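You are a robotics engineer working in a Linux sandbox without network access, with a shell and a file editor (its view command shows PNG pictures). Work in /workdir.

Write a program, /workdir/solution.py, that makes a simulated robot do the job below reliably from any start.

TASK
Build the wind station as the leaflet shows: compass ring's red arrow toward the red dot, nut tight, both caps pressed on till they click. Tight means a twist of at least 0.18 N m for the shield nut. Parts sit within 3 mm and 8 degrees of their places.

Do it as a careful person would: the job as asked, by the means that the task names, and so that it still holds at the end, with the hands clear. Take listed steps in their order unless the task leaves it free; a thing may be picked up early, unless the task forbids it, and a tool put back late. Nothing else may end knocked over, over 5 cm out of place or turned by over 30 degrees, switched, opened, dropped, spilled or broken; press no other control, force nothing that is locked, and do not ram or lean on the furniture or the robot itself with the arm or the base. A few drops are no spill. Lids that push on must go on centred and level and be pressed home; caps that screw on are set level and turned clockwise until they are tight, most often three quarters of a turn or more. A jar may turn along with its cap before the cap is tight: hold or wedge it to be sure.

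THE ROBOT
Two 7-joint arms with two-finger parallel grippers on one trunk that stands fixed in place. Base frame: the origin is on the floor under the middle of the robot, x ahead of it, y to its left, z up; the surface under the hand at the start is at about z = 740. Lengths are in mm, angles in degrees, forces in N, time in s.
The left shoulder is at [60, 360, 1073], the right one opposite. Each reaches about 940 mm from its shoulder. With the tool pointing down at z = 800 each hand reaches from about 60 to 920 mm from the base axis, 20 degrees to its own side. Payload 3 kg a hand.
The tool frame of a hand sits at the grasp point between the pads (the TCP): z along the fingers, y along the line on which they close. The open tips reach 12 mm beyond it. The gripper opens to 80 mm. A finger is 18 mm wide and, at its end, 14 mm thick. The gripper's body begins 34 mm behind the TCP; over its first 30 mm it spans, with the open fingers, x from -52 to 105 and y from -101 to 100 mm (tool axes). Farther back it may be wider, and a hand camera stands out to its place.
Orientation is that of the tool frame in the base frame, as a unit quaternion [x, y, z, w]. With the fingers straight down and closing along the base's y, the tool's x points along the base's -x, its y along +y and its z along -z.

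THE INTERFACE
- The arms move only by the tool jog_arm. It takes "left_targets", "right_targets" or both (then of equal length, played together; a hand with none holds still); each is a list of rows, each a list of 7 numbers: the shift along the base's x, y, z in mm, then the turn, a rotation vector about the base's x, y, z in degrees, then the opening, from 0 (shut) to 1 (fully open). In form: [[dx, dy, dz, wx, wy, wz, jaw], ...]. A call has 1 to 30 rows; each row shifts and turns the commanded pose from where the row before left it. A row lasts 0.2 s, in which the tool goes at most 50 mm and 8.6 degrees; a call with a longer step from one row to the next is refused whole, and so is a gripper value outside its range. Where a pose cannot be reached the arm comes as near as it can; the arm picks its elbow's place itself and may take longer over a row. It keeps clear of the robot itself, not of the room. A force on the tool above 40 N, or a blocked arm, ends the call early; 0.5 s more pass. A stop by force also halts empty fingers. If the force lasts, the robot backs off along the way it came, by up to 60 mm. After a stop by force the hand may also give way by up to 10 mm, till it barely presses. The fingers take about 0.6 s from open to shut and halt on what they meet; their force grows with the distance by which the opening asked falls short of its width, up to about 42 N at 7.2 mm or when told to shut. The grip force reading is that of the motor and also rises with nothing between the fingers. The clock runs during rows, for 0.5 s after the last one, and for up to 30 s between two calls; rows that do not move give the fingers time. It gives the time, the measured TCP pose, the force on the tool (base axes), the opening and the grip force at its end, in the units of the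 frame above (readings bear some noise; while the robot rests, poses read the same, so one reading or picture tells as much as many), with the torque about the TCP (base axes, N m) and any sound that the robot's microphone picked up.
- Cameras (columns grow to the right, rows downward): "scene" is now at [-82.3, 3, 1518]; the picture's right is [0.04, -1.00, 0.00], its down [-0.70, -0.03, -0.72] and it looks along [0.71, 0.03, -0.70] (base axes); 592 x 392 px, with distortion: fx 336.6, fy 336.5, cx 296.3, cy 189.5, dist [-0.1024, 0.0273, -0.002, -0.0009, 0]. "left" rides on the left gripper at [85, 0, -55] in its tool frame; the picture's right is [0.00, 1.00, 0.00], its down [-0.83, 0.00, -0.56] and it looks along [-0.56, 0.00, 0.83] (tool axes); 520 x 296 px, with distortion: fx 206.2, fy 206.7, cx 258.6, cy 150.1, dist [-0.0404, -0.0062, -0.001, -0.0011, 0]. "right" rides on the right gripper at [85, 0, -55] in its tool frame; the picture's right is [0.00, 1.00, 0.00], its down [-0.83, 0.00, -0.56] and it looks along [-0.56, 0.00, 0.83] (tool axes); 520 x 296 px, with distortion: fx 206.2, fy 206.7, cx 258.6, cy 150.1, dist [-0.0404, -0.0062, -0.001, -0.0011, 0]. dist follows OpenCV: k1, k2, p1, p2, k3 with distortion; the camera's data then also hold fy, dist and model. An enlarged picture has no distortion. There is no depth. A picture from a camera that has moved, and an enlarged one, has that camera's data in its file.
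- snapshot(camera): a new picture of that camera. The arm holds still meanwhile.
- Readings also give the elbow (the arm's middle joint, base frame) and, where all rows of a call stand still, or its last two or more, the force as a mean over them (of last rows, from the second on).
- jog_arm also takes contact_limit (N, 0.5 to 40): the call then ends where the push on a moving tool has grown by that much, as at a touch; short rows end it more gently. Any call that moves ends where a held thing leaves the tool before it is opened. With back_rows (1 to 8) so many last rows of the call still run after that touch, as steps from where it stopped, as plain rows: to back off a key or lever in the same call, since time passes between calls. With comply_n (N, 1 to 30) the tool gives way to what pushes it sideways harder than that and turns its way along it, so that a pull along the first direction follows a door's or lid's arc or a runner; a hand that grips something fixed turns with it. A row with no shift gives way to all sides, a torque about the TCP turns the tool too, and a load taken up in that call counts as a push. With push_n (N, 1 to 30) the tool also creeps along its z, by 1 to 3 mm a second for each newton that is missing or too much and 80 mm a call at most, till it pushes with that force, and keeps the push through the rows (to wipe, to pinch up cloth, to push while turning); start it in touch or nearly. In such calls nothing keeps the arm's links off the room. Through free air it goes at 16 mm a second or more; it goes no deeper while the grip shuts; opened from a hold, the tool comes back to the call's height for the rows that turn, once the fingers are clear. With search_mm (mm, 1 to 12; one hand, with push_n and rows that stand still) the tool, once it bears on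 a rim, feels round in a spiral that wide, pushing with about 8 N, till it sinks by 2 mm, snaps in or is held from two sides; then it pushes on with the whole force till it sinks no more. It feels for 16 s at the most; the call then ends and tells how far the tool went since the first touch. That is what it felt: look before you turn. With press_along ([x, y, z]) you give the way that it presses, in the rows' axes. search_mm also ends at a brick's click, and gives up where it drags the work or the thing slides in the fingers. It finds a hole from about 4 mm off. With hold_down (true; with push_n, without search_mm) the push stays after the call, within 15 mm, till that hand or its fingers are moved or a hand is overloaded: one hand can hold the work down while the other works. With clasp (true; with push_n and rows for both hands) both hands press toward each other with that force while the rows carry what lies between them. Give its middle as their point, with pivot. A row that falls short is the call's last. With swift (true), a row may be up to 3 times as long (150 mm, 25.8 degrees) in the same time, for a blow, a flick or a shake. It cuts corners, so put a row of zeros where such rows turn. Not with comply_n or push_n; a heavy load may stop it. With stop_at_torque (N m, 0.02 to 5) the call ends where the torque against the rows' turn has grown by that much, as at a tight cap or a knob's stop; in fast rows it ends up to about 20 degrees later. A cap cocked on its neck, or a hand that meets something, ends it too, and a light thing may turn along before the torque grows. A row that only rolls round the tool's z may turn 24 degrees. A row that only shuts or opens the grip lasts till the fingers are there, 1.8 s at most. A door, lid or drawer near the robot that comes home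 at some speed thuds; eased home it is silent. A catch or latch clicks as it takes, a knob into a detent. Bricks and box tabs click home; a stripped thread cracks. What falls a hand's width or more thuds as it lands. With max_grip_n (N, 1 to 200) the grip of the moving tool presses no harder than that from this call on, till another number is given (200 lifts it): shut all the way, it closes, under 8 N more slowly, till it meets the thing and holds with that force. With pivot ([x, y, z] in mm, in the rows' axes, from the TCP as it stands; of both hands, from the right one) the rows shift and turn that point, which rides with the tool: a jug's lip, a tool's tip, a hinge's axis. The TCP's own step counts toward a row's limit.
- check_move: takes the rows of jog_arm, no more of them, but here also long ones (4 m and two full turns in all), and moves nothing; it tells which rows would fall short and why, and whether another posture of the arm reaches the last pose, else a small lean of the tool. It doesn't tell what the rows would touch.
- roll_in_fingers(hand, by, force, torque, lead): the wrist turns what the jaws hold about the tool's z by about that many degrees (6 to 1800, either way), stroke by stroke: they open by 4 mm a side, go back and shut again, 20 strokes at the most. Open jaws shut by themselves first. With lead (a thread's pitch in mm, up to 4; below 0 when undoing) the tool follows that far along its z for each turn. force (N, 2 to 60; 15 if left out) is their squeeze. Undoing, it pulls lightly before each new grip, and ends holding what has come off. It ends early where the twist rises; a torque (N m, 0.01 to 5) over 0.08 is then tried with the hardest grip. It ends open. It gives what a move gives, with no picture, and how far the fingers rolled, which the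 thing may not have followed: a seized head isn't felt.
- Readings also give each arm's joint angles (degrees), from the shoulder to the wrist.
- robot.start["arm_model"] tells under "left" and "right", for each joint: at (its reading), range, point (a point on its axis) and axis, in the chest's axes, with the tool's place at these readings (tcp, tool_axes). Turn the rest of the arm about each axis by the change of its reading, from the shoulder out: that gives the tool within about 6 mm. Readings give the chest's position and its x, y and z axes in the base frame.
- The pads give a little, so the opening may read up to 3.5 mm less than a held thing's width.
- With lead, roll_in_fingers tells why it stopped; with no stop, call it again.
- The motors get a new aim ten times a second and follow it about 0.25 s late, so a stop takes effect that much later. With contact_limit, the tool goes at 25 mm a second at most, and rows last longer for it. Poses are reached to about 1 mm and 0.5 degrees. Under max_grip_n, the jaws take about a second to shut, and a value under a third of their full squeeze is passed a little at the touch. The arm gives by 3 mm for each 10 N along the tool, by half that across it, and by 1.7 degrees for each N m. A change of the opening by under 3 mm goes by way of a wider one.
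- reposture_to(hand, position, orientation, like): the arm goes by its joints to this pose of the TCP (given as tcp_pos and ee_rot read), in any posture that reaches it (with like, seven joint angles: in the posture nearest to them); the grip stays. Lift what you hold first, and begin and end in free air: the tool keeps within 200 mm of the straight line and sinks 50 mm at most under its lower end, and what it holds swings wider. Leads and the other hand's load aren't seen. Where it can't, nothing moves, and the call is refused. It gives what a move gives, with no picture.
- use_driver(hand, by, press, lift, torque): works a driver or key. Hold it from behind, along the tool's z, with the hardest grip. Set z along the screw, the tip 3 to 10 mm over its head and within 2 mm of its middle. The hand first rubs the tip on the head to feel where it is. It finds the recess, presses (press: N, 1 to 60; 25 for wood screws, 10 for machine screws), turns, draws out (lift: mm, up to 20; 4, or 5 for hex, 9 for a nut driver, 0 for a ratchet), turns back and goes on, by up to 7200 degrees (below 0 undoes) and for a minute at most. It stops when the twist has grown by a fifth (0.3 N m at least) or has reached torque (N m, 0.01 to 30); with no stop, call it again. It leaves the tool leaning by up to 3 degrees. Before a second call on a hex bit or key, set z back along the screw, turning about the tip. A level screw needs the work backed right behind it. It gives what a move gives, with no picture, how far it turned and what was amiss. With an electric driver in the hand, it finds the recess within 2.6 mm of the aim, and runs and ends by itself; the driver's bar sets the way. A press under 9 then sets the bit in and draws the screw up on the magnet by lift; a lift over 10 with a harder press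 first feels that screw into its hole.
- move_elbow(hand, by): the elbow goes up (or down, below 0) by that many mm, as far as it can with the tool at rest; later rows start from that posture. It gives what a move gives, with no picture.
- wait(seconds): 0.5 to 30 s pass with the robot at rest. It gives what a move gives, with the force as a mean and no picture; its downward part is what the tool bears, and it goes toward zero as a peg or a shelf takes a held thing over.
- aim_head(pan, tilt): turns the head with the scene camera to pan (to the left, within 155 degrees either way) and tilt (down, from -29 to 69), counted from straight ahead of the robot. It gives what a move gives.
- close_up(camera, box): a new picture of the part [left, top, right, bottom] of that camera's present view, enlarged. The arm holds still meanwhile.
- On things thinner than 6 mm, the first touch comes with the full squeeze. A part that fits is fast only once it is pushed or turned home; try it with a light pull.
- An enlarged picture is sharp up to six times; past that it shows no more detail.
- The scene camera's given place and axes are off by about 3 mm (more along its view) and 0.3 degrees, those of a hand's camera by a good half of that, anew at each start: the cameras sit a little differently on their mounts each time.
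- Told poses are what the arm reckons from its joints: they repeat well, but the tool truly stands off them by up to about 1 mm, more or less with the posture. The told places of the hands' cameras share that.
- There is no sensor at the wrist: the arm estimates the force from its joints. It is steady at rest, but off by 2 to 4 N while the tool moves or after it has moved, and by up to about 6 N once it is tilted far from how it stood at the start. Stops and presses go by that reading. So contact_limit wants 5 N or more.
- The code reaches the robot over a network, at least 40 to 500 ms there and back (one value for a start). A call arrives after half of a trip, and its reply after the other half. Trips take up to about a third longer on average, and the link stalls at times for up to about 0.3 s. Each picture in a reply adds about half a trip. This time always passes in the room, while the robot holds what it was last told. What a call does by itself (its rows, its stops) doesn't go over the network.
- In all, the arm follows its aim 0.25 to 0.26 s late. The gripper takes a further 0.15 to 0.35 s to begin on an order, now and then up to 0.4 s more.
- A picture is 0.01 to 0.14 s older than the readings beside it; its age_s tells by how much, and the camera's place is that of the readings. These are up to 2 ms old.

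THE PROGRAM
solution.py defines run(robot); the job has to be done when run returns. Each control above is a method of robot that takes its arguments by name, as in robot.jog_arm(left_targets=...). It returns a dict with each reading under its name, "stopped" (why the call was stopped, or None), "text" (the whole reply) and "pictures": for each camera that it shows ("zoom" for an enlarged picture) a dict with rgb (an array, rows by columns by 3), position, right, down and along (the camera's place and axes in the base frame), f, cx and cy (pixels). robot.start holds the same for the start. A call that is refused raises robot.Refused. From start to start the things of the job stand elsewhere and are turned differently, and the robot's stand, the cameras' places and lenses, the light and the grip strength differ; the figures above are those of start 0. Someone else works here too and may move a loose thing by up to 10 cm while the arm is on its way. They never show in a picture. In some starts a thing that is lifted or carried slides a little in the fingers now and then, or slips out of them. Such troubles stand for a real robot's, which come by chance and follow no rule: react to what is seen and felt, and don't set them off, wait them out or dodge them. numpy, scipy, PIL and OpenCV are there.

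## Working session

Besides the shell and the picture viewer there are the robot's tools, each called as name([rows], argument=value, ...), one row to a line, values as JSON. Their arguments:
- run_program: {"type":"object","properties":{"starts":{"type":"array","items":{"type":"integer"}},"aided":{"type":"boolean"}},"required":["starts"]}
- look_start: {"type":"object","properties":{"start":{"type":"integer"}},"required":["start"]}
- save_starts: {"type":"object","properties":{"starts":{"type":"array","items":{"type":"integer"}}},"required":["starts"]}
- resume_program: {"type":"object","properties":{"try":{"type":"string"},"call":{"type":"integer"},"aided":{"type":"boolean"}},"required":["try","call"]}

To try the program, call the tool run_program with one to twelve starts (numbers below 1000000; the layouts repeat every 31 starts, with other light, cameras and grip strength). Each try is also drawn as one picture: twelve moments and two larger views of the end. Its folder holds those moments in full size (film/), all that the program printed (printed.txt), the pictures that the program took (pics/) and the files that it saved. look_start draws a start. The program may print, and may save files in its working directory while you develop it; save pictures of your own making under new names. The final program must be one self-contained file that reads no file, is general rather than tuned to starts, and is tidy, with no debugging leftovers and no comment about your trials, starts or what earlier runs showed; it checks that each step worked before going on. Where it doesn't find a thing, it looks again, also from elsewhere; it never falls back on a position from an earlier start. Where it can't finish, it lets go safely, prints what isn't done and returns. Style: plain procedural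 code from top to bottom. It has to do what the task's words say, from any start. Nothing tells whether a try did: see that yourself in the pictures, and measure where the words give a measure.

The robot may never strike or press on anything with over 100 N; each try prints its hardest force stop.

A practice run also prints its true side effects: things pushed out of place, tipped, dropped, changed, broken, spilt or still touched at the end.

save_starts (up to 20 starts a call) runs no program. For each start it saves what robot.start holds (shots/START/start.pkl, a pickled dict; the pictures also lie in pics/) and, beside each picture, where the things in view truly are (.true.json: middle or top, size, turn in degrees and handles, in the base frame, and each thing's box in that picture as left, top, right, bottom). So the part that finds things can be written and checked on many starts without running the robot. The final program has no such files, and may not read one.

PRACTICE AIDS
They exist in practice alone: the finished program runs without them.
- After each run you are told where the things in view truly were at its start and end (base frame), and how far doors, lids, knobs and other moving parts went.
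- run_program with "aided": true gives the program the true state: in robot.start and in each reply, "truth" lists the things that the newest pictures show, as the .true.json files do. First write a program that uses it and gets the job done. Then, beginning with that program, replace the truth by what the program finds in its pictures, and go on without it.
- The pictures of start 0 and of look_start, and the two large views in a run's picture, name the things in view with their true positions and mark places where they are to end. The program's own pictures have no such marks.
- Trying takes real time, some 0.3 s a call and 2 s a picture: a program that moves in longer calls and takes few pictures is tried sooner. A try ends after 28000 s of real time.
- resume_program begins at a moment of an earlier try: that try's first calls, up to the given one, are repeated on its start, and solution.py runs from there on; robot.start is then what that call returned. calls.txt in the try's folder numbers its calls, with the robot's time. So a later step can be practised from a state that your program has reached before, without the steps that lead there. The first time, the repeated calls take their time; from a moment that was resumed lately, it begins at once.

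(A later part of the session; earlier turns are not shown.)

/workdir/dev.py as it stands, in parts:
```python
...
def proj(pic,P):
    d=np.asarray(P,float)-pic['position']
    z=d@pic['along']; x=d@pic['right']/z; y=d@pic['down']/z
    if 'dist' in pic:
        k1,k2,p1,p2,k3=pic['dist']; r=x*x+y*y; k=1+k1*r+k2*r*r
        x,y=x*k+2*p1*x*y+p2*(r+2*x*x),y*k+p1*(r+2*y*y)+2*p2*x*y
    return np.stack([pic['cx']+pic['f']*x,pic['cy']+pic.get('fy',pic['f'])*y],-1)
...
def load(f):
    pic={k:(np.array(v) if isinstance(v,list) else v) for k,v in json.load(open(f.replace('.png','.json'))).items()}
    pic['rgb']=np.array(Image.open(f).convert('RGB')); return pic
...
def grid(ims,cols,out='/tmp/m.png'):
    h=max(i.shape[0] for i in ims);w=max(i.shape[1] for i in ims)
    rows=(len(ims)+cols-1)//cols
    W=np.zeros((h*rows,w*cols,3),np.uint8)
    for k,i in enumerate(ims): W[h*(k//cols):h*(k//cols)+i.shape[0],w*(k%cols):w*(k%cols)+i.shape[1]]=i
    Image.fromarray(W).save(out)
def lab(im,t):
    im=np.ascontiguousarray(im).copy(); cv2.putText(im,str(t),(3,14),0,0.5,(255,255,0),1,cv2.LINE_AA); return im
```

View /tmp/m1.png

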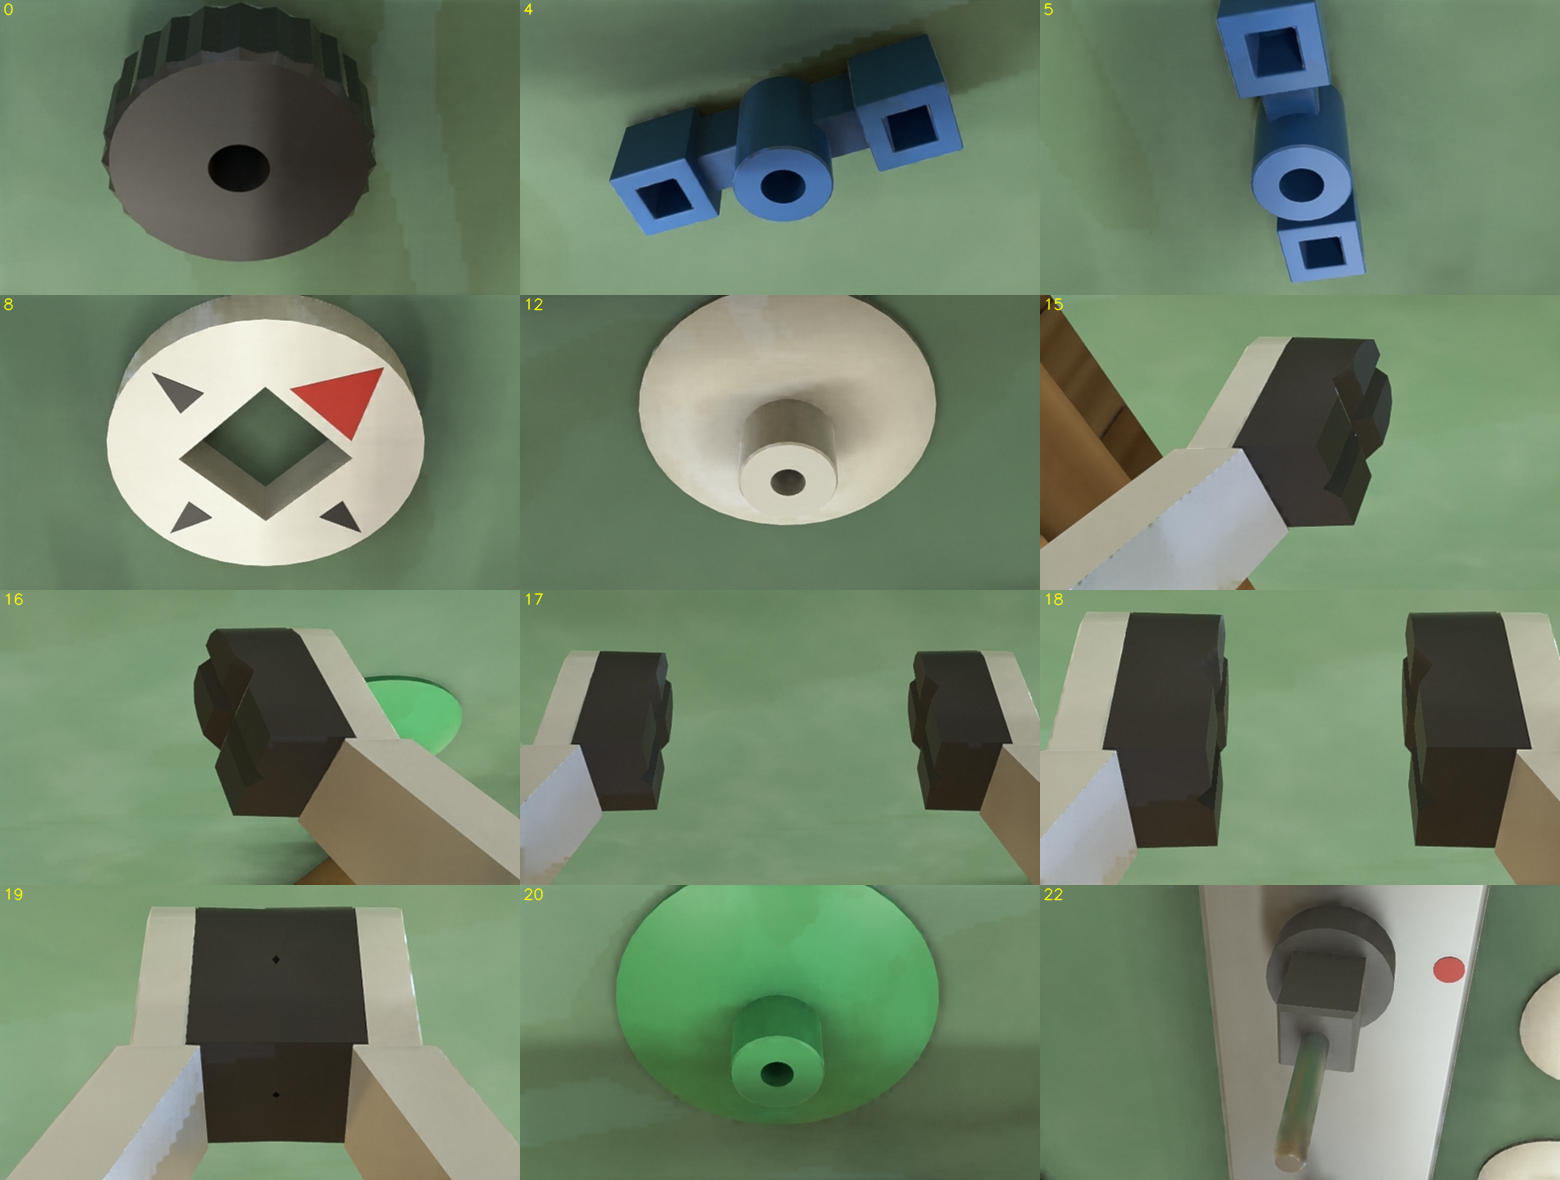

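View /tmp/m.png

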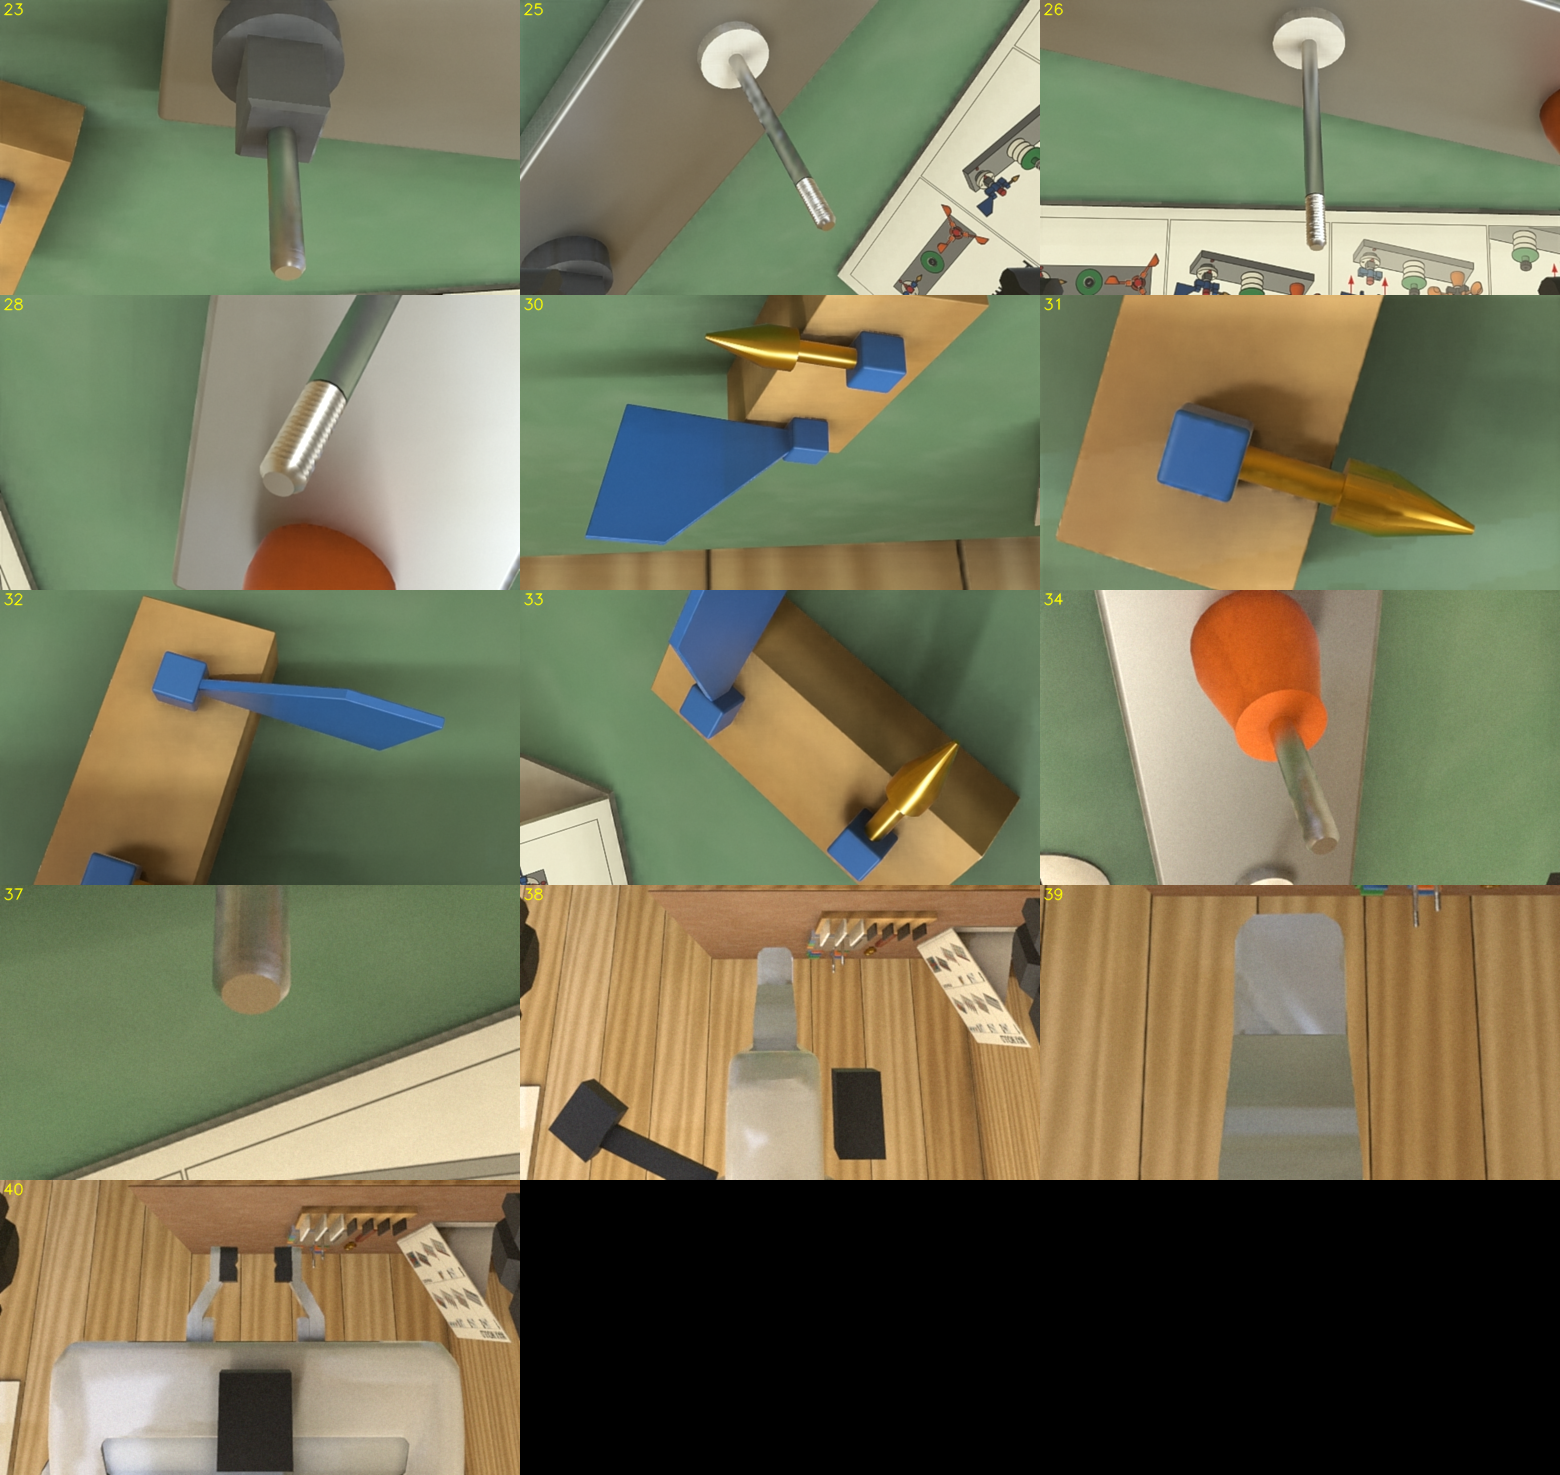

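```bash
mkdir -p /workdir/src; cd /workdir; cat > src/a_geom.py <<'EOF'
"""Builds the wind station in the order of the leaflet.

Every part has a small model made of convex solids. The head camera finds the parts by colour, the hand
cameras fit the models' edges to close-ups, and the hands lean outward so that they reach the far posts.
Lengths are in mm, angles in degrees, poses are 4 x 4 matrices in the base frame.
"""
import cv2
import numpy as np
from scipy.spatial import ConvexHull
from scipy.spatial.transform import Rotation

UP = np.array([0.0, 0.0, 1.0])


# ---------------------------------------------------------------- poses

def shift(x=0.0, y=0.0, z=0.0):
    pose = np.eye(4)
    pose[:3, 3] = x, y, z
    return pose


def turn(x=0.0, y=0.0, z=0.0):
    pose = np.eye(4)
    pose[:3, :3] = cv2.Rodrigues(np.radians([x, y, z]))[0]
    return pose


def inverse(pose):
    return np.linalg.inv(pose)


def carried(pose, points):
    return np.asarray(points, float) @ pose[:3, :3].T + pose[:3, 3]


def nudged(pose, step):
    """The pose shifted by step[:3] and turned about its own origin by step[3:], both in base axes."""
    moved = turn(*step[3:]) @ pose
    moved[:3, 3] = pose[:3, 3] + step[:3]
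    return moved


def step_between(start, end):
    spin = Rotation.from_matrix(end[:3, :3] @ start[:3, :3].T).as_rotvec(degrees=True)
    return np.r_[end[:3, 3] - start[:3, 3], spin]


def wrapped(angle, period=360.0):
    return (angle + period / 2) % period - period / 2


def bearing_of(vector):
    return np.degrees(np.arctan2(vector[1], vector[0]))


def yaw_of(pose):
    return bearing_of(pose[:2, 0])


def tilt_of(pose):
    return np.degrees(np.arccos(np.clip(pose[2, 2], -1, 1)))


def length(vector):
    return np.linalg.norm(vector, axis=-1)


# ---------------------------------------------------------------- shapes

def circle(radius, z, sides=40):
    angle = np.arange(sides) * 2 * np.pi / sides
    return np.c_[radius * np.cos(angle), radius * np.sin(angle), np.full(sides, float(z))]


def lathe(*profile):
    return np.vstack([circle(radius, z) for radius, z in profile])


def oblong(x0, x1, half, z):
    return np.array([[x0, -half, z], [x1, -half, z], [x1, half, z], [x0, half, z]], float)


def square(half, z, x=0.0):
    return oblong(x - half, x + half, half, z)


def block(x0, x1, half, z0, z1):
    return np.vstack([oblong(x0, x1, half, z0), oblong(x0, x1, half, z1)])


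def shape(solids, marks=()):
    """A model from the corners of convex solids and from closed lines that are drawn on them."""
    corners, edges, sides, planes = [], [], [], []
    for points in solids:
        hull = ConvexHull(points)
        first = sum(map(len, corners))
        for face, (triangle, neighbours) in enumerate(zip(hull.simplices, hull.neighbors)):
            for k, other in enumerate(neighbours):
                normals = hull.equations[[face, other], :3]
                if face < other and normals[0] @ normals[1] < 0.99999:
                    edges.append(first + np.delete(triangle, k))
                    sides.append(normals)
        corners.append(points)
        planes.append(np.unique(hull.equations.round(5), axis=0))
    for points in marks:
        index = sum(map(len, corners)) + np.arange(len(points))
        edges += list(np.c_[index, np.roll(index, 1)])
        sides += [np.zeros((2, 3))] * len(points)
        corners.append(points)
    sides = np.array(sides)
    return {"corners": np.vstack(corners), "edges": np.array(edges), "sides": sides, "planes": planes,
            "solids": list(solids), "sharp": (sides[:, 0] * sides[:, 1]).sum(1) < 0.8}

EOF
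cat > src/c_fit.py <<'EOF'

# ---------------------------------------------------------------- fitting models to pictures

def camera_pose(picture):
    pose = np.eye(4)
    axes = np.c_[picture["right"], picture["down"], picture["along"]]
    pose[:3, :3] = Rotation.from_matrix(axes).as_matrix()
    pose[:3, 3] = picture["position"]
    return pose


def as_view(picture, pose, screens=()):
    """A close-up with its camera's pose and the (model, pose) pairs that may stand in front of things."""
    rgb = np.asarray(picture["rgb"], np.float32)
    return {"rgb": rgb, "tone": np.log(cv2.GaussianBlur(rgb, (0, 0), 0.8) + 60) * 100, "pose": pose,
            "f": picture["f"], "centre": np.array([picture["cx"], picture["cy"]]) - PIXEL_ORIGIN,
            "screens": list(screens)}


def project(view, points):
    local = carried(inverse(view["pose"]), points)
    return view["centre"] + view["f"] * local[..., :2] / np.maximum(local[..., 2:], 1.0)


def on_level(view, pixel, z):
    ray = view["pose"][:3, :3] @ np.r_[(np.asarray(pixel) - view["centre"]) / view["f"], 1.0]
    return view["pose"][:3, 3] + ray * (z - view["pose"][2, 3]) / ray[2]


def in_frame(view, pixels, margin=3):
    size = np.array(view["rgb"].shape[1::-1])
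    return ((pixels >= margin) & (pixels <= size - 1 - margin)).all(-1)


def hidden(eye, points, bodies):
    """Which points lie behind one of the bodies, seen from the eye."""
    behind = np.zeros(len(points), bool)
    for model, pose in bodies:
        back = inverse(pose)
        start = carried(back, points)
        rays = carried(back, eye) - start
        far = length(rays)
        rays /= far[:, None]
        for planes in model["planes"]:
            height = start @ planes[:, :3].T + planes[:, 3] + 0.04
            rate = rays @ planes[:, :3].T
            cross = -height / np.where(np.abs(rate) < 1e-9, 1e-9, rate)
            enter = np.where(rate <= -1e-9, cross, 0).max(1, initial=0)
            leave = np.where(rate > -1e-9, cross, np.inf).min(1)
            behind |= enter < np.minimum(leave, far)
    return behind


def edge_samples(model, pose, view, spacing=4.0):
    """Evenly spaced places on the edges that the view should show: their corner pairs and fractions."""
    eye = view["pose"][:3, 3]
    corners = carried(pose, model["corners"])
    toward = carried(inverse(pose), eye) - model["corners"][model["edges"][:, 0]]
    facing = np.einsum("esk,ek->es", model["sides"], toward) >= 0
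    edges = model["edges"][np.where(model["sharp"], facing.any(1), facing[:, 0] != facing[:, 1])]
    pixels = project(view, corners)
    spans = np.minimum(length(pixels[edges[:, 1]] - pixels[edges[:, 0]]), 3000)
    ends = np.cumsum(spans)
    along = np.arange(spacing / 2, ends[-1], spacing)
    index = np.searchsorted(ends, along)
    pairs, fraction = edges[index], (1 - (ends[index] - along) / spans[index])[:, None]
    points = corners[pairs[:, 0]] * (1 - fraction) + corners[pairs[:, 1]] * fraction
    keep = np.flatnonzero(in_frame(view, project(view, points)))
    keep = keep[~hidden(eye, points[keep], [(model, pose)] + view["screens"])]
    return pairs[keep], fraction[keep]


def outline(model, pose, view, spacing=4.0):
    """Visible edge points in the base frame, their pixels and the edges' normals in the picture."""
    pairs, fraction = edge_samples(model, pose, view, spacing)
    start, end = carried(pose, model["corners"])[pairs.T]
    points = start * (1 - fraction) + end * fraction
    pixels = project(view, points)
    tangent = project(view, points + 0.001 * (end - start)) - pixels
    return points, pixels, np.c_[-tangent[:, 1], tangent[:, 0]] / (length(tangent)[:, None] + 1e-12)


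def nearest_edges(view, pixels, normals, reach):
    """For each pixel, the way along its normal to the likeliest edge, and how clear that edge is (0 to 1)."""
    steps = np.arange(-np.ceil(reach) - 2, np.ceil(reach) + 3)
    spots = pixels[:, None] + steps[:, None] * normals[:, None]
    tangents = (normals @ [[0, -1], [1, 0]])[:, None]
    profile = np.mean([cv2.remap(view["tone"], (spots + k * tangents).astype(np.float32), None, cv2.INTER_LINEAR,
                                 borderMode=cv2.BORDER_REPLICATE) for k in (-3, -1.5, 0, 1.5, 3)], axis=0)
    slope = length(profile[:, 2:] - profile[:, :-2]) / 2
    before, here, after = slope[:, :-2], slope[:, 1:-1], slope[:, 2:]
    clear = here ** 2 / (here ** 2 + FAINT_EDGE ** 2) * ((here >= before) & (here > after))
    best = (clear * here ** 0.25 * np.exp(-(steps[2:-2] / reach) ** 2)).argmax(1)
    pick = np.arange(len(best)), best
    fine = 0.5 * (after[pick] - before[pick]) / np.maximum(2 * here[pick] - before[pick] - after[pick], 1e-6)
    return steps[2:-2][best] + np.clip(fine, -0.5, 0.5), clear[pick]

EOF
cat > dims.py <<'EOF'
from dev import *
exec(open('src/a_geom.py').read()); PIXEL_ORIGIN=0.0; FAINT_EDGE=2.0; exec(open('src/c_fit.py').read())
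def draw(view,bodies,scale=1):
    im=cv2.resize(view['rgb'].astype(np.uint8),None,fx=scale,fy=scale,interpolation=cv2.INTER_CUBIC)
    for m,T in bodies:
        _,px,_=outline(m,T,view,4)
        for u,v in ((px+.5)*scale-.5).round().astype(int): im[v,u]=(255,0,255); im[v,u+1]=(255,255,0)
    return im
def tool(p):
    T=np.eye(4);T[:3,:3]=Rotation.from_quat(p['rot']).as_matrix();T[:3,3]=p['tcp'];return T
def bundle(items,x,sig,reaches=(14,10,8,6,4,3,3,2,2,2)):
    """items: (build(x)->(solids,marks), pose(x), view, cam(x))"""
    keys=[k for k in x if sig.get(k,3)>0]; x0=dict(x)
    for reach in reaches:
        A=[];b=[]
        for build,pose,view,cam in items:
            m=shape(*build(x)); view['pose']=cam(x); T=pose(x)
            pairs,fr=edge_samples(m,T,view,3); pts,px,n=outline(m,T,view,3)
            d,c=nearest_edges(view,px,n,reach); w=np.sqrt(c/(1+(d/(reach/3))**2))/1.0
            J=np.zeros((len(d),len(keys)))
            class Spy(dict):
                used=set()
                def __getitem__(s,k): s.used.add(k); return dict.__getitem__(s,k)
            s=Spy(x);build(s);pose(s);cam(s)
            for j,k in enumerate(keys):
                if k not in s.used: continue
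                y=dict(x);y[k]+=1e-3; so,ma=build(y); V=carried(pose(y),np.vstack(list(so)+list(ma)))
                q=project(dict(view,pose=cam(y)),V[pairs[:,0]]*(1-fr)+V[pairs[:,1]]*fr)
                J[:,j]=((q-px)*n).sum(1)/1e-3
            A.append(J*w[:,None]);b.append(d*w)
            view['q']=(np.mean((abs(d)<1)*c))
        A.append(np.diag([1/sig.get(k,3) for k in keys]));b.append(np.array([(x0[k]-x[k])/sig.get(k,3) for k in keys]))
        s=np.linalg.lstsq(np.vstack(A),np.concatenate(b),rcond=None)[0]
        for k,v in zip(keys,s): x[k]+=v
    return x
def show(items,x,cols=3,idx=None,out='/tmp/m.png'):
    grid([lab(draw(v,[(shape(*b(x)),p(x))]),'%.2f'%v.get('q',0)) for i,(b,p,v,c) in enumerate(items) if idx is None or i in idx],cols,out)
L=pickle.load(open('runs/007_start0/log.pkl','rb'))
L4=[dict(p,tcp=np.array(t),rot=r) for h,p,t,r in pickle.load(open('runs/004_start0/log.pkl','rb'))]
EOF
cat > d1.py <<'EOF'
from dims import *
print((inverse(tool(L[0]))@camera_pose(L[0])).round(3)); print((inverse(tool(L[34]))@camera_pose(L[34])).round(3))
V=[as_view(p,camera_pose(p)) for p in L]
for rng,z in((range(0,4),752),(range(12,15),763)):
  for i in rng:
    g=cv2.GaussianBlur(V[i]['rgb'].sum(2),(0,0),12)[80:240,150:370]; v,u=np.unravel_index(g.argmin(),g.shape)
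    print(i,on_level(V[i],(u+150,v+80),z).round(1))
for n,uv in (('hole',(179,459-295)),('hole',(265,387-295)),('hole',(352,458-295)),('hole',(266,520-295)),('red',(290,389-295)),('red',(384,367-295)),('red',(351,441-295)),('k',(152,372-295)),('k',(204,393-295)),('k',(181,414-295)),('l',(107,441-295)),('r',(424,441-295))): print(n,on_level(V[8],uv,750).round(1))
v=dict(V[19],pose=inverse(tool(L[19]))@V[19]['pose'])
def onx(v,uv,x):
    r=v['pose'][:3,:3]@np.r_[(np.array(uv)-v['centre'])/v['f'],1]; return (v['pose'][:3,3]+r*(x-v['pose'][0,3])/r[0]).round(1)
for uv,x in(((197,909-885),7.5),((355,908-885),7.5),((186,1045-885),8.75),((368,1044-885),8.75),((207,1142-885),-8.75),((345,1142-885),-8.75),((132,1046-885),8.75),((421,1046-885),8.75),((150,908-885),7.5)): print(onx(v,uv,x))
v=dict(V[38],pose=inverse(shift(600.1,-19.2,930.9)@turn(y=180))@V[38]['pose'])
def ony(v,uv,y):
    r=v['pose'][:3,:3]@np.r_[(np.array(uv)-v['centre'])/v['f'],1]; return (v['pose'][:3,3]+r*(y-v['pose'][1,3])/r[1]).round(1)
for uv,y in(((758,948),22),((792,948),22),((590,1079),-14),((582,1083),14),((549,1130),14),((586,1161),14),((628,1108),-14),((620,1113),14),((716,1173),0),((835,1072),15),((884,1072),15),((886,1158),15),((727,1075),95),((817,1075),95),((725,1178),100),((824,1178),100)): print('side',ony(v,np.array(uv)-[520,885],y))
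v=dict(V[39],pose=inverse(shift(600.1,-19.2,930.9)@turn(y=180))@V[39]['pose'])
for uv,y in(((1258,913),22),((1320,913),22),((1235,940),22),((1343,940),22),((1233,1034),22),((1346,1034),22),((1218,1178),36),((1364,1178),36)): print('tip',ony(v,np.array(uv)-[1040,885],y))
v=dict(V[40],pose=inverse(shift(600.2,-19.,930.6)@turn(z=90)@turn(y=180))@V[40]['pose'])
for uv,x in(((211,1248),-8),((238,1248),-8),((210,1280),-9),((189,1317),-10),((186,1341),-10),((213,1341),-10),((213,1319),-10),((70,1343),-15),((50,1385),-20),((460,1385),-20),((218,1372),-52),((292,1372),-52)): print('back',onx(v,np.array(uv)-[0,1180],x))
EOF
python3 d1.py
```

```text
[[ 0.0000e+00 -8.2700e-01 -5.6200e-01  8.4957e+01]
 [ 1.0000e+00 -1.0000e-03  2.0000e-03 -4.2000e-01]
 [-2.0000e-03 -5.6200e-01  8.2700e-01 -5.4160e+01]
 [ 0.0000e+00  0.0000e+00  0.0000e+00  1.0000e+00]]
[[ 1.0000e-03 -8.2800e-01 -5.6100e-01  8.3650e+01]
 [ 1.0000e+00  1.0000e-03  0.0000e+00  4.4000e-02]
 [ 0.0000e+00 -5.6100e-01  8.2800e-01 -5.5504e+01]
 [ 0.0000e+00  0.0000e+00  0.0000e+00  1.0000e+00]]
0 [ 670.2 -391.9  752. ]
1 [ 674.  -386.7  752. ]
2 [ 669.  -382.6  752. ]
3 [ 664.9 -387.2  752. ]
12 [ 744.4 -135.6  763. ]
13 [ 751.5 -121.3  763. ]
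14 [ 741.1 -152.9  763. ]
hole [ 611.4 -187.5  750. ]
hole [ 627.6 -171.1  750. ]
hole [ 644.1 -187.3  750. ]
hole [ 627.9 -203.6  750. ]
red [ 632.  -171.6  750. ]
red [ 648.1 -167.   750. ]
red [ 643.6 -183.2  750. ]
k [ 608.1 -168.   750. ]
k [ 616.8 -172.4  750. ]
k [ 612.5 -177.   750. ]
l [ 598.3 -183.1  750. ]
r [ 657.1 -183.3  750. ]
[ 7.5 -8.5  9.3]
[7.5 8.5 9.4]
[ 8.8 -8.3 -7.1]
[ 8.8  8.4 -7. ]
[-8.8 -7.1 -7. ]
[-8.8  7.1 -7. ]
[  8.8 -13.3  -7.2]
[ 8.8 13.2 -7.2]
[  7.5 -13.5   9.4]
side [11.2 22.  12.1]
side [-6.5 22.  12.1]
side [ 99.9 -14.  -49.5]
side [ 96.4  14.  -49.3]
side [109.4  14.  -68.7]
side [ 90.2  14.  -81. ]
side [ 78.5 -14.  -62.6]
side [ 76.5  14.  -61.9]
side [ 30.6   0.  -88.1]
side [-27.2  15.  -44.7]
side [-51.3  15.  -44.7]
side [-49.6  15.  -79.8]
side [ 20.1  95.  -41.1]
side [-13.9  95.  -41.1]
side [ 19.4 100.  -72.2]
side [-15.3 100.  -72.3]
tip [ 6.7 22.  12.5]
tip [-3.5 22.  12.5]
tip [10.4 22.   8.4]
tip [-7.2 22.   8.4]
tip [10.5 22.  -5.3]
tip [-7.4 22.  -5.3]
tip [ 11.6  36.  -23.7]
tip [ -9.1  36.  -23.7]
back [-8.  26.  10.7]
back [-8.  11.4 10.7]
back [-9.  25.9 -5.3]
back [-10.   36.  -22.9]
back [-10.   37.  -33.8]
back [-10.   23.4 -33.8]
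back [-10.   23.7 -23.8]
back [-15.   94.2 -34.5]
back [-20.  100.1 -52.2]
back [-20.  -96.2 -52.4]
back [-52.   18.2 -44.8]
back [-52.  -14.2 -44.9]
```

```bash
cd /workdir; cat > d2.py <<'EOF'
from dims import *
x=dict(mx=0,my=0,mz=0,ma=0,mb=0,mc=0); sig=dict(ma=.05,mb=.05,mc=.05)
items=[]
def add(name,build,pics,p0,m='m',free=''):
    for k,v in zip('xyzw',p0): x[name+'_'+k]=v
    x[name+'_t']=p0[4] if len(p0)>4 else 0; x[name+'_s']=0
    sig[name+'_z']=3 if 'z' in free else 0; sig[name+'_w']=5 if 'w' in free else 0; sig[name+'_t']=sig[name+'_s']=1 if 't' in free else 0
    for p in pics:
        j='j%d'%len(items)
        for k in 'xyz': x[j+k]=0; sig[j+k]=0.15
        cam=lambda x,p=p,j=j: shift(x[j+'x'],x[j+'y'],x[j+'z'])@camera_pose(p)@shift(x[m+'x'],x[m+'y'],x[m+'z'])@turn(x[m+'a'],x[m+'b'],x[m+'c'])
        pose=lambda x: shift(x[name+'_x'],x[name+'_y'],x[name+'_z'])@turn(z=x[name+'_w'])@turn(x[name+'_s'],x[name+'_t'])
        items.append((build,pose,as_view(p,cam(x)),cam))
def hub(x,n):
    so=[lathe((x['hr'],0),(x['hr'],x['hh']))];ma=[circle(x['hb'],x['hh'])]
    for k in range(n):
        T=turn(z=360/n*k)
        so+=[carried(T,block(x['sx']-x['sh'],x['sx']+x['sh'],x['sh'],0,x['sz'])),carried(T,block(0,x['sx'],x['wh'],0,x['wz']))]
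        ma+=[carried(T,square(x['si'],x['sz'],x['sx']))]
    return so,ma
x.update(hr=9,hh=24,hb=4.2,sx=25.5,sh=8.5,sz=18,wh=5,wz=12,si=4.3)
x.update(rr=29,rq=11.5,rh=10,a0=14.5,a1=28,ah=8,k0=18,k1=27,kh=3)
def ring(x):
    t=lambda a,b,h:np.array([[a,-h,x['rh']],[b,0,x['rh']],[a,h,x['rh']]])
    return [lathe((x['rr'],0),(x['rr'],x['rh']))],[square(x['rq'],x['rh']),t(x['a0'],x['a1'],x['ah'])]+[carried(turn(z=90*k),t(x['k0'],x['k1'],x['kh'])) for k in(1,2,3)]
x.update(pr=31,pe=1.5,pz=9,ph=23,pb=9,pi=3.3,qr=36,qe=1.5,qz=9,qh=23,qb=9,qi=3.3)
def plate(x,p): return [lathe((x[p+'r'],0),(x[p+'r'],x[p+'e']),(x[p+'b'],x[p+'z'])),lathe((x[p+'b'],x[p+'z']),(x[p+'b'],x[p+'h']))],[circle(x[p+'i'],x[p+'h'])]
x.update(nr=15,nt=14.5,nh=12,ni=3.3)
nut=lambda x:([lathe((x['nr'],0),(x['nt'],x['nh']))],[circle(x['ni'],x['nh'])])
if __name__=='__main__':
    add('ring',ring,L[8:12],(627,-185,740,45),free='w')
    add('vh',lambda x:hub(x,2),L[4:8],(658,-304,740,-79),free='w')
    s2=dict(sig); s2.update({k:0 for k in x if len(k)==2 and k[0]!='m'})
    bundle(items,x,s2,(25,25,20,15,10,8))
    bundle(items,x,sig)
    add('pl',lambda x:plate(x,'p'),L[12:15],(730,-131,740,0))
    add('rf',lambda x:plate(x,'q'),L[20:22],(824,-305,740,0))
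    add('nut',nut,L[0:4],(669.5,-387,740,0))
    bundle(items,x,sig);bundle(items,x,sig)
    print({k:round(float(v),2) for k,v in x.items() if k[0]!='j'})
    print(np.round([v for k,v in x.items() if k[0]=='j'],1).reshape(-1,3).tolist())
    show(items,x,idx=(0,4,5,8,11,13))
EOF
python3 d2.py
```

```text
{'mx': -0.45, 'my': -1.02, 'mz': 10.07, 'ma': -0.11, 'mb': -0.03, 'mc': -0.04, 'hr': 9.0, 'hh': 22.15, 'hb': 3.89, 'sx': 24.21, 'sh': 7.91, 'sz': 16.56, 'wh': 4.69, 'wz': 12.74, 'si': 4.13, 'rr': 27.36, 'rq': 10.61, 'rh': 9.3, 'a0': 13.14, 'a1': 26.42, 'ah': 7.59, 'k0': 16.9, 'k1': 25.56, 'kh': 2.88, 'pr': 30.04, 'pe': 0.02, 'pz': 6.69, 'ph': 19.89, 'pb': 9.17, 'pi': 3.09, 'qr': 34.68, 'qe': 0.02, 'qz': 6.75, 'qh': 19.89, 'qb': 9.15, 'qi': 3.06, 'nr': 13.55, 'nt': 14.0, 'nh': 13.18, 'ni': 2.49, 'ring_x': 626.89, 'ring_y': -186.05, 'ring_z': 740.0, 'ring_w': 45.33, 'ring_t': 0.0, 'ring_s': 0.0, 'vh_x': 658.1, 'vh_y': -304.66, 'vh_z': 740.0, 'vh_w': -79.43, 'vh_t': 0.0, 'vh_s': 0.0, 'pl_x': 730.38, 'pl_y': -132.01, 'pl_z': 740.0, 'pl_w': 0.0, 'pl_t': 0.0, 'pl_s': 0.0, 'rf_x': 823.91, 'rf_y': -305.89, 'rf_z': 740.0, 'rf_w': 0.0, 'rf_t': 0.0, 'rf_s': 0.0, 'nut_x': 669.87, 'nut_y': -388.02, 'nut_z': 740.0, 'nut_w': 0.0, 'nut_t': 0.0, 'nut_s': 0.0}
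[[-0.2, -0.5, -0.1], [0.6, -0.0, -0.1], [-0.0, 0.5, 0.1], [-0.4, 0.0, 0.4], [0.1, -0.1, 0.8], [-0.1, 0.1, 0.3], [0.2, 0.1, 0.0], [-0.2, -0.1, 0.2], [0.6, -0.1, -0.0], [0.2, -0.1, -0.3], [-0.7, 0.2, -0.7], [-0.2, 0.4, -0.4], [0.2, -0.3, -0.1], [-0.1, -0.1, -0.2], [-0.1, 0.0, -0.2], [-0.0, -0.0, -0.1], [0.2, 0.1, 0.3]]
```

View /tmp/m.png

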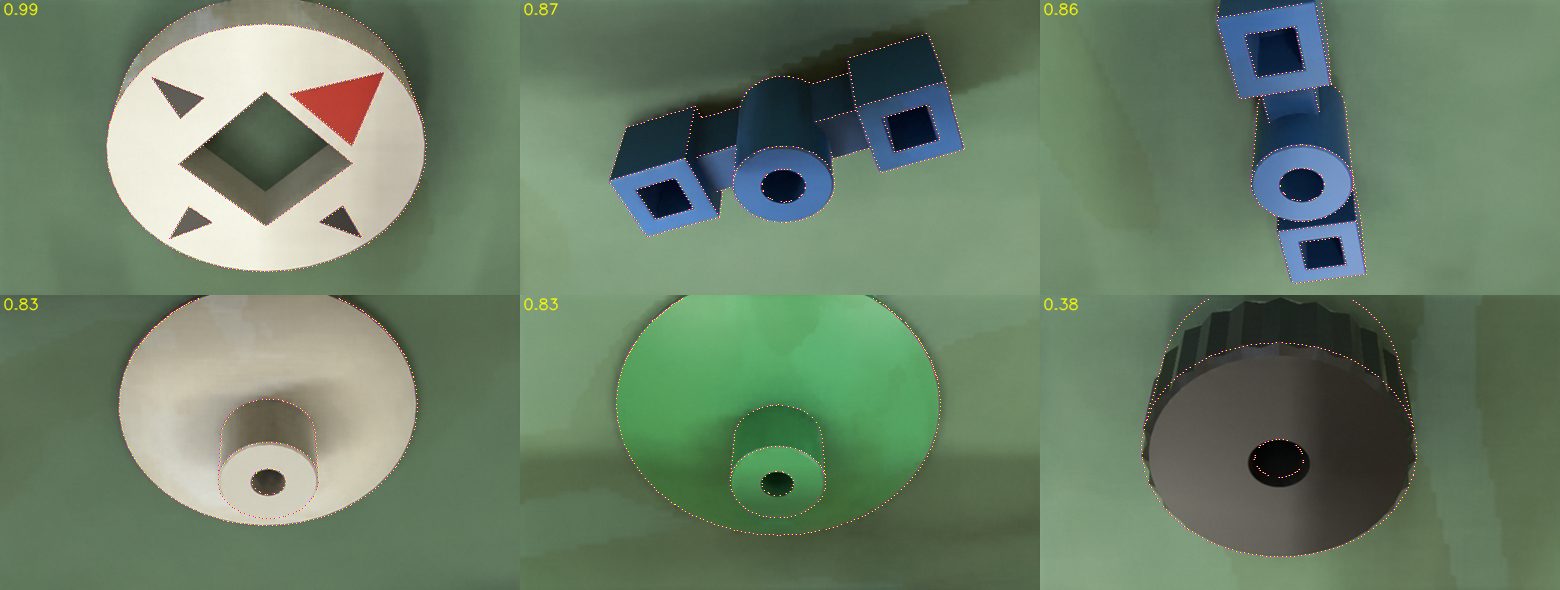

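```bash
cd /workdir; cat > d3.py <<'EOF'
from d2 import *
sig.update(rr=0,rh=0,pr=0,qr=0); x.update(pe=0.8,qe=.8,pz=7,qz=7,ph=21,qh=21,pb=9.5,qb=9.5,hr=9.5,wz=13.5,rq=11.3)
add('ring',ring,L[8:12],(627,-186,740,45),free='w')
add('vh',lambda x:hub(x,2),L[4:8],(658,-304.7,740,-79.4),free='w')
s2=dict(sig); s2.update({k:0 for k in x if len(k)==2 and k[0]!='m'})
bundle(items,x,s2,(20,15,10,8))
bundle(items,x,sig)
x.update(pf=1,qf=1,pe=2.5,qe=2.5,pz=9,qz=9,ph=23,qh=23)
def plate(x,p): return [lathe((x[p+'r'],x[p+'f']),(x[p+'r'],x[p+'e']),(x[p+'b'],x[p+'z'])),lathe((x[p+'b'],x[p+'z']),(x[p+'b'],x[p+'h']))],[circle(x[p+'i'],x[p+'h'])]
add('pl',lambda x:plate(x,'p'),L[12:15],(730.4,-132,740,0))
add('rf',lambda x:plate(x,'q'),L[20:22],(824,-305.9,740,0))
x.update(nt=14.3,nk=11,ni=3.2)
nut=lambda x:([lathe((x['nr'],0.5),(x['nr'],x['nk']),(x['nt'],x['nh']))],[circle(x['ni'],x['nh'])])
add('nut',nut,L[0:4],(669.9,-388,740,0))
bundle(items,x,sig);bundle(items,x,sig)
print({k:round(float(v),2) for k,v in x.items() if k[0]!='j' and sig.get(k,1)})
print(np.round([v for k,v in x.items() if k[0]=='j'],1).reshape(-1,3).tolist())
show(items,x,idx=(0,4,5,8,11,13))
pickle.dump((x,sig),open('x.pkl','wb'))
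EOF
python3 d3.py
```

```text
{'mx': -0.5, 'my': -0.82, 'mz': 2.32, 'ma': -0.1, 'mb': -0.03, 'mc': -0.04, 'hr': 9.53, 'hh': 23.47, 'hb': 4.12, 'sx': 25.62, 'sh': 8.38, 'sz': 17.54, 'wh': 4.96, 'wz': 13.5, 'si': 4.37, 'rq': 11.25, 'a0': 13.93, 'a1': 28.01, 'ah': 8.04, 'k0': 17.91, 'k1': 27.11, 'kh': 3.05, 'pe': 2.4, 'pz': 9.3, 'ph': 22.93, 'pb': 9.46, 'pi': 3.19, 'qe': 2.14, 'qz': 9.15, 'qh': 22.8, 'qb': 9.51, 'qi': 3.18, 'nr': 14.86, 'nt': 14.3, 'nh': 12.0, 'ni': 3.2, 'ring_x': 626.9, 'ring_y': -186.1, 'ring_w': 45.33, 'vh_x': 658.1, 'vh_y': -304.64, 'vh_w': -79.42, 'pf': 2.41, 'qf': 2.17, 'pl_x': 730.4, 'pl_y': -132.41, 'rf_x': 823.53, 'rf_y': -306.36, 'nk': 14.89, 'nut_x': 669.75, 'nut_y': -387.82}
[[-0.2, -0.2, -0.5], [0.3, -0.0, -0.4], [-0.0, 0.2, -0.2], [-0.1, -0.0, 0.1], [0.5, -0.2, 0.8], [-0.1, -0.3, 0.3], [-0.2, 0.2, -0.0], [-0.2, 0.4, 0.2], [-0.3, -0.3, 0.3], [0.2, 0.4, 0.0], [0.2, -0.1, -0.4], [0.2, -0.0, -0.2], [-0.2, 0.0, 0.2], [-0.1, 0.1, -0.1], [-0.1, -0.0, -0.2], [0.0, -0.1, -0.1], [0.1, 0.0, 0.2]]
```

View /tmp/m.png

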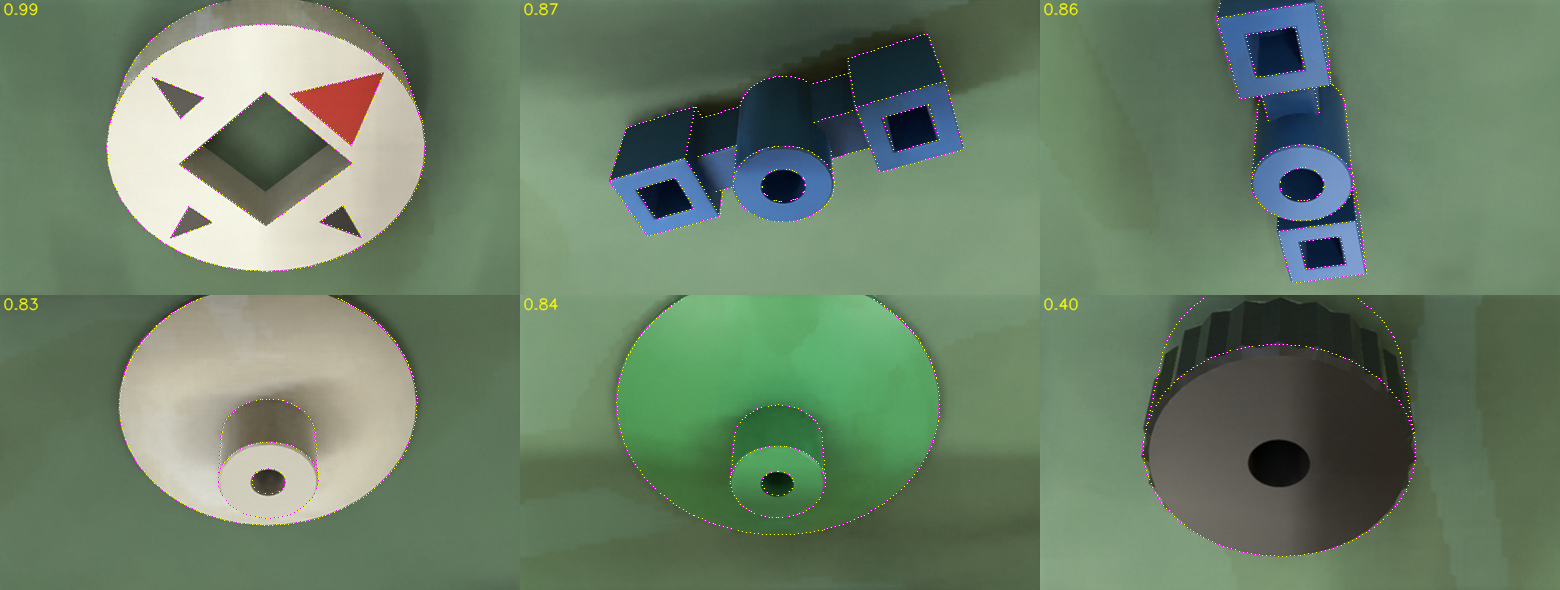

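```bash
cd /workdir; cat > d4.py <<'EOF'
from d2 import *
x.clear(); x.update(mx=-.5,my=-.82,mz=2.32,ma=-.1,mb=-.03,mc=-.04); sig.update({k:0 for k in x})
D=shift(-.5,-.82,2.32)@turn(-.1,-.03,-.04)
def P(i):
    T=camera_pose(L[i])@D
    return dict(L[i],position=T[:3,3],right=T[:3,0],down=T[:3,1],along=T[:3,2])
if __name__=='__main__':
    print('right tip',tri([(P(22),(1290-1040,1162-885)),(P(23),(287,272))]))
    print('rod tip',tri([(P(25),(828-520,225)),(P(26),(1316-1040,246)),(P(28),(279,484-295))]))
    print('disc',tri([(P(25),(735-520,59)),(P(26),(1309-1040,44))]))
    print('sq corner',tri([(P(22),(1354-1040,1067-885)),(P(23),(324,106))]),tri([(P(22),(1356-1040,1012-885)),(P(23),(250,101))]))
    for n,o in (('tail tip',[(P(30),(586-520,538-295)),(P(32),(444,722-590))]),('tail top',[(P(30),(666-520,541-295)),(P(32),(347,693-590))]),('tail low',[(P(30),(627-520,405-295)),(P(32),(379,750-590))]),('tail root top',[(P(30),(789-520,453-295)),(P(32),(201,684-590))]),('ptr tip',[(P(30),(706-520,338-295)),(P(31),(1474-1040,528-295)),(P(33),(956-520,744-590))]),
       ('ptr head',[(P(30),(871-520,375-295)),(P(31),(1204-1040,457-295))]),('tail head',[(P(30),(808-520,452-295)),(P(32),(180,677-590))]),
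       ('rack far l',[(P(30),(837-520,453-295)),(P(32),(144,596-590)),(P(33),(651-520,689-590))]),('rack far r',[(P(30),(745-520,418-295)),(P(32),(275,633-590))])): print(n,tri(o).round(1))
    print('rack near', onz(P(31),(1057-1040,538-295),770),onz(P(33),(981-520,857-590),770),onz(P(33),(1019-520,797-590),740))
    print('tail root low', onz(P(30),(795-520,428-295),771))
    print('leaflet',onz(P(25),(838-520,274),740),onz(P(26),(10,205),740))
    x.update(nt=14.3,nh=10.5,ni=3.2)
    add('nut',lambda x:([lathe((1,0),(x['nt'],x['nh']))],[circle(x['ni'],x['nh'])]),L[0:4],(669.9,-388,740,0))
    bundle(items,x,sig);bundle(items,x,sig)
    print({k:round(float(v),2) for k,v in x.items() if k[0]!='j' and sig.get(k,1)})
    def onx(v,uv,x):
        r=v['pose'][:3,:3]@np.r_[(np.array(uv)-v['centre'])/v['f'],1]; return (v['pose'][:3,3]+r*(x-v['pose'][0,3])/r[0]).round(2)
    for i,uvs in ((19,[(197,909-885),(355,908-885),(186,1045-885),(368,1044-885),(207,1142-885),(345,1142-885),(132,1046-885),(421,1046-885)]),(15,[(1292-1040,337-295),(1233-1040,448-295),(1288-1040,526-295),(1353-1040,524-295)]),(16,[(293,628-590),(356,738-590),(298,816-590),(233,815-590)])):
        v=as_view(L[i],inverse(tool(L[i]))@camera_pose(L[i])@D)
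        print(i,[onx(v,uv,8.75 if uv[1]<200 else -8.75).tolist() for uv in uvs])
    show(items,x)
EOF
python3 d4.py
```

```text
right tip [ 829.46233978 -166.71139429  847.41218307]
rod tip [829.73979607 -31.27132451 855.88419931]
disc [829.78706547 -31.2875334  770.2096536 ]
sq corner [ 818.85699036 -157.06372596  804.19059283] [ 819.54689941 -176.84280301  804.39980527]
tail tip [ 950.4 -344.2  812.8]
tail top [ 957.1 -321.4  812.9]
tail low [ 951.6 -333.8  769.1]
tail root top [ 967.6 -281.6  781.6]
ptr tip [ 899.3 -304.8  774.3]
ptr head [ 912.1 -259.7  780.5]
tail head [ 969.9 -275.1  780.6]
rack far l [ 999.1 -261.2  770.5]
rack far r [ 992.  -299.   757.5]
rack near [ 895.05813363 -230.51257817  770.        ] [ 882.4842258  -272.62698235  770.        ] [ 882.73463005 -272.45901692  740.        ]
tail root low [ 971.39038349 -278.82799504  771.        ]
leaflet [1051.62536551 -163.30797023  740.        ] [1042.38814191 -125.43805021  740.        ]
{'nt': 15.25, 'nh': 11.91, 'ni': 1.57, 'nut_x': 670.03, 'nut_y': -388.05}
19 [[8.75, -8.79, 9.93], [8.75, 7.77, 10.06], [8.75, -8.76, -5.31], [8.75, 7.76, -5.21], [-8.75, -7.56, -5.18], [-8.75, 6.5, -5.17], [8.75, -13.65, -5.41], [8.75, 12.55, -5.41]]
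15 [[8.75, -49.87, 10.14], [8.75, -49.89, -5.33], [-8.75, -48.94, -5.17], [-8.75, -40.81, -4.92]]
16 [[8.75, 48.76, 10.2], [8.75, 49.14, -5.24], [-8.75, 47.93, -5.13], [-8.75, 39.71, -5.0]]
```

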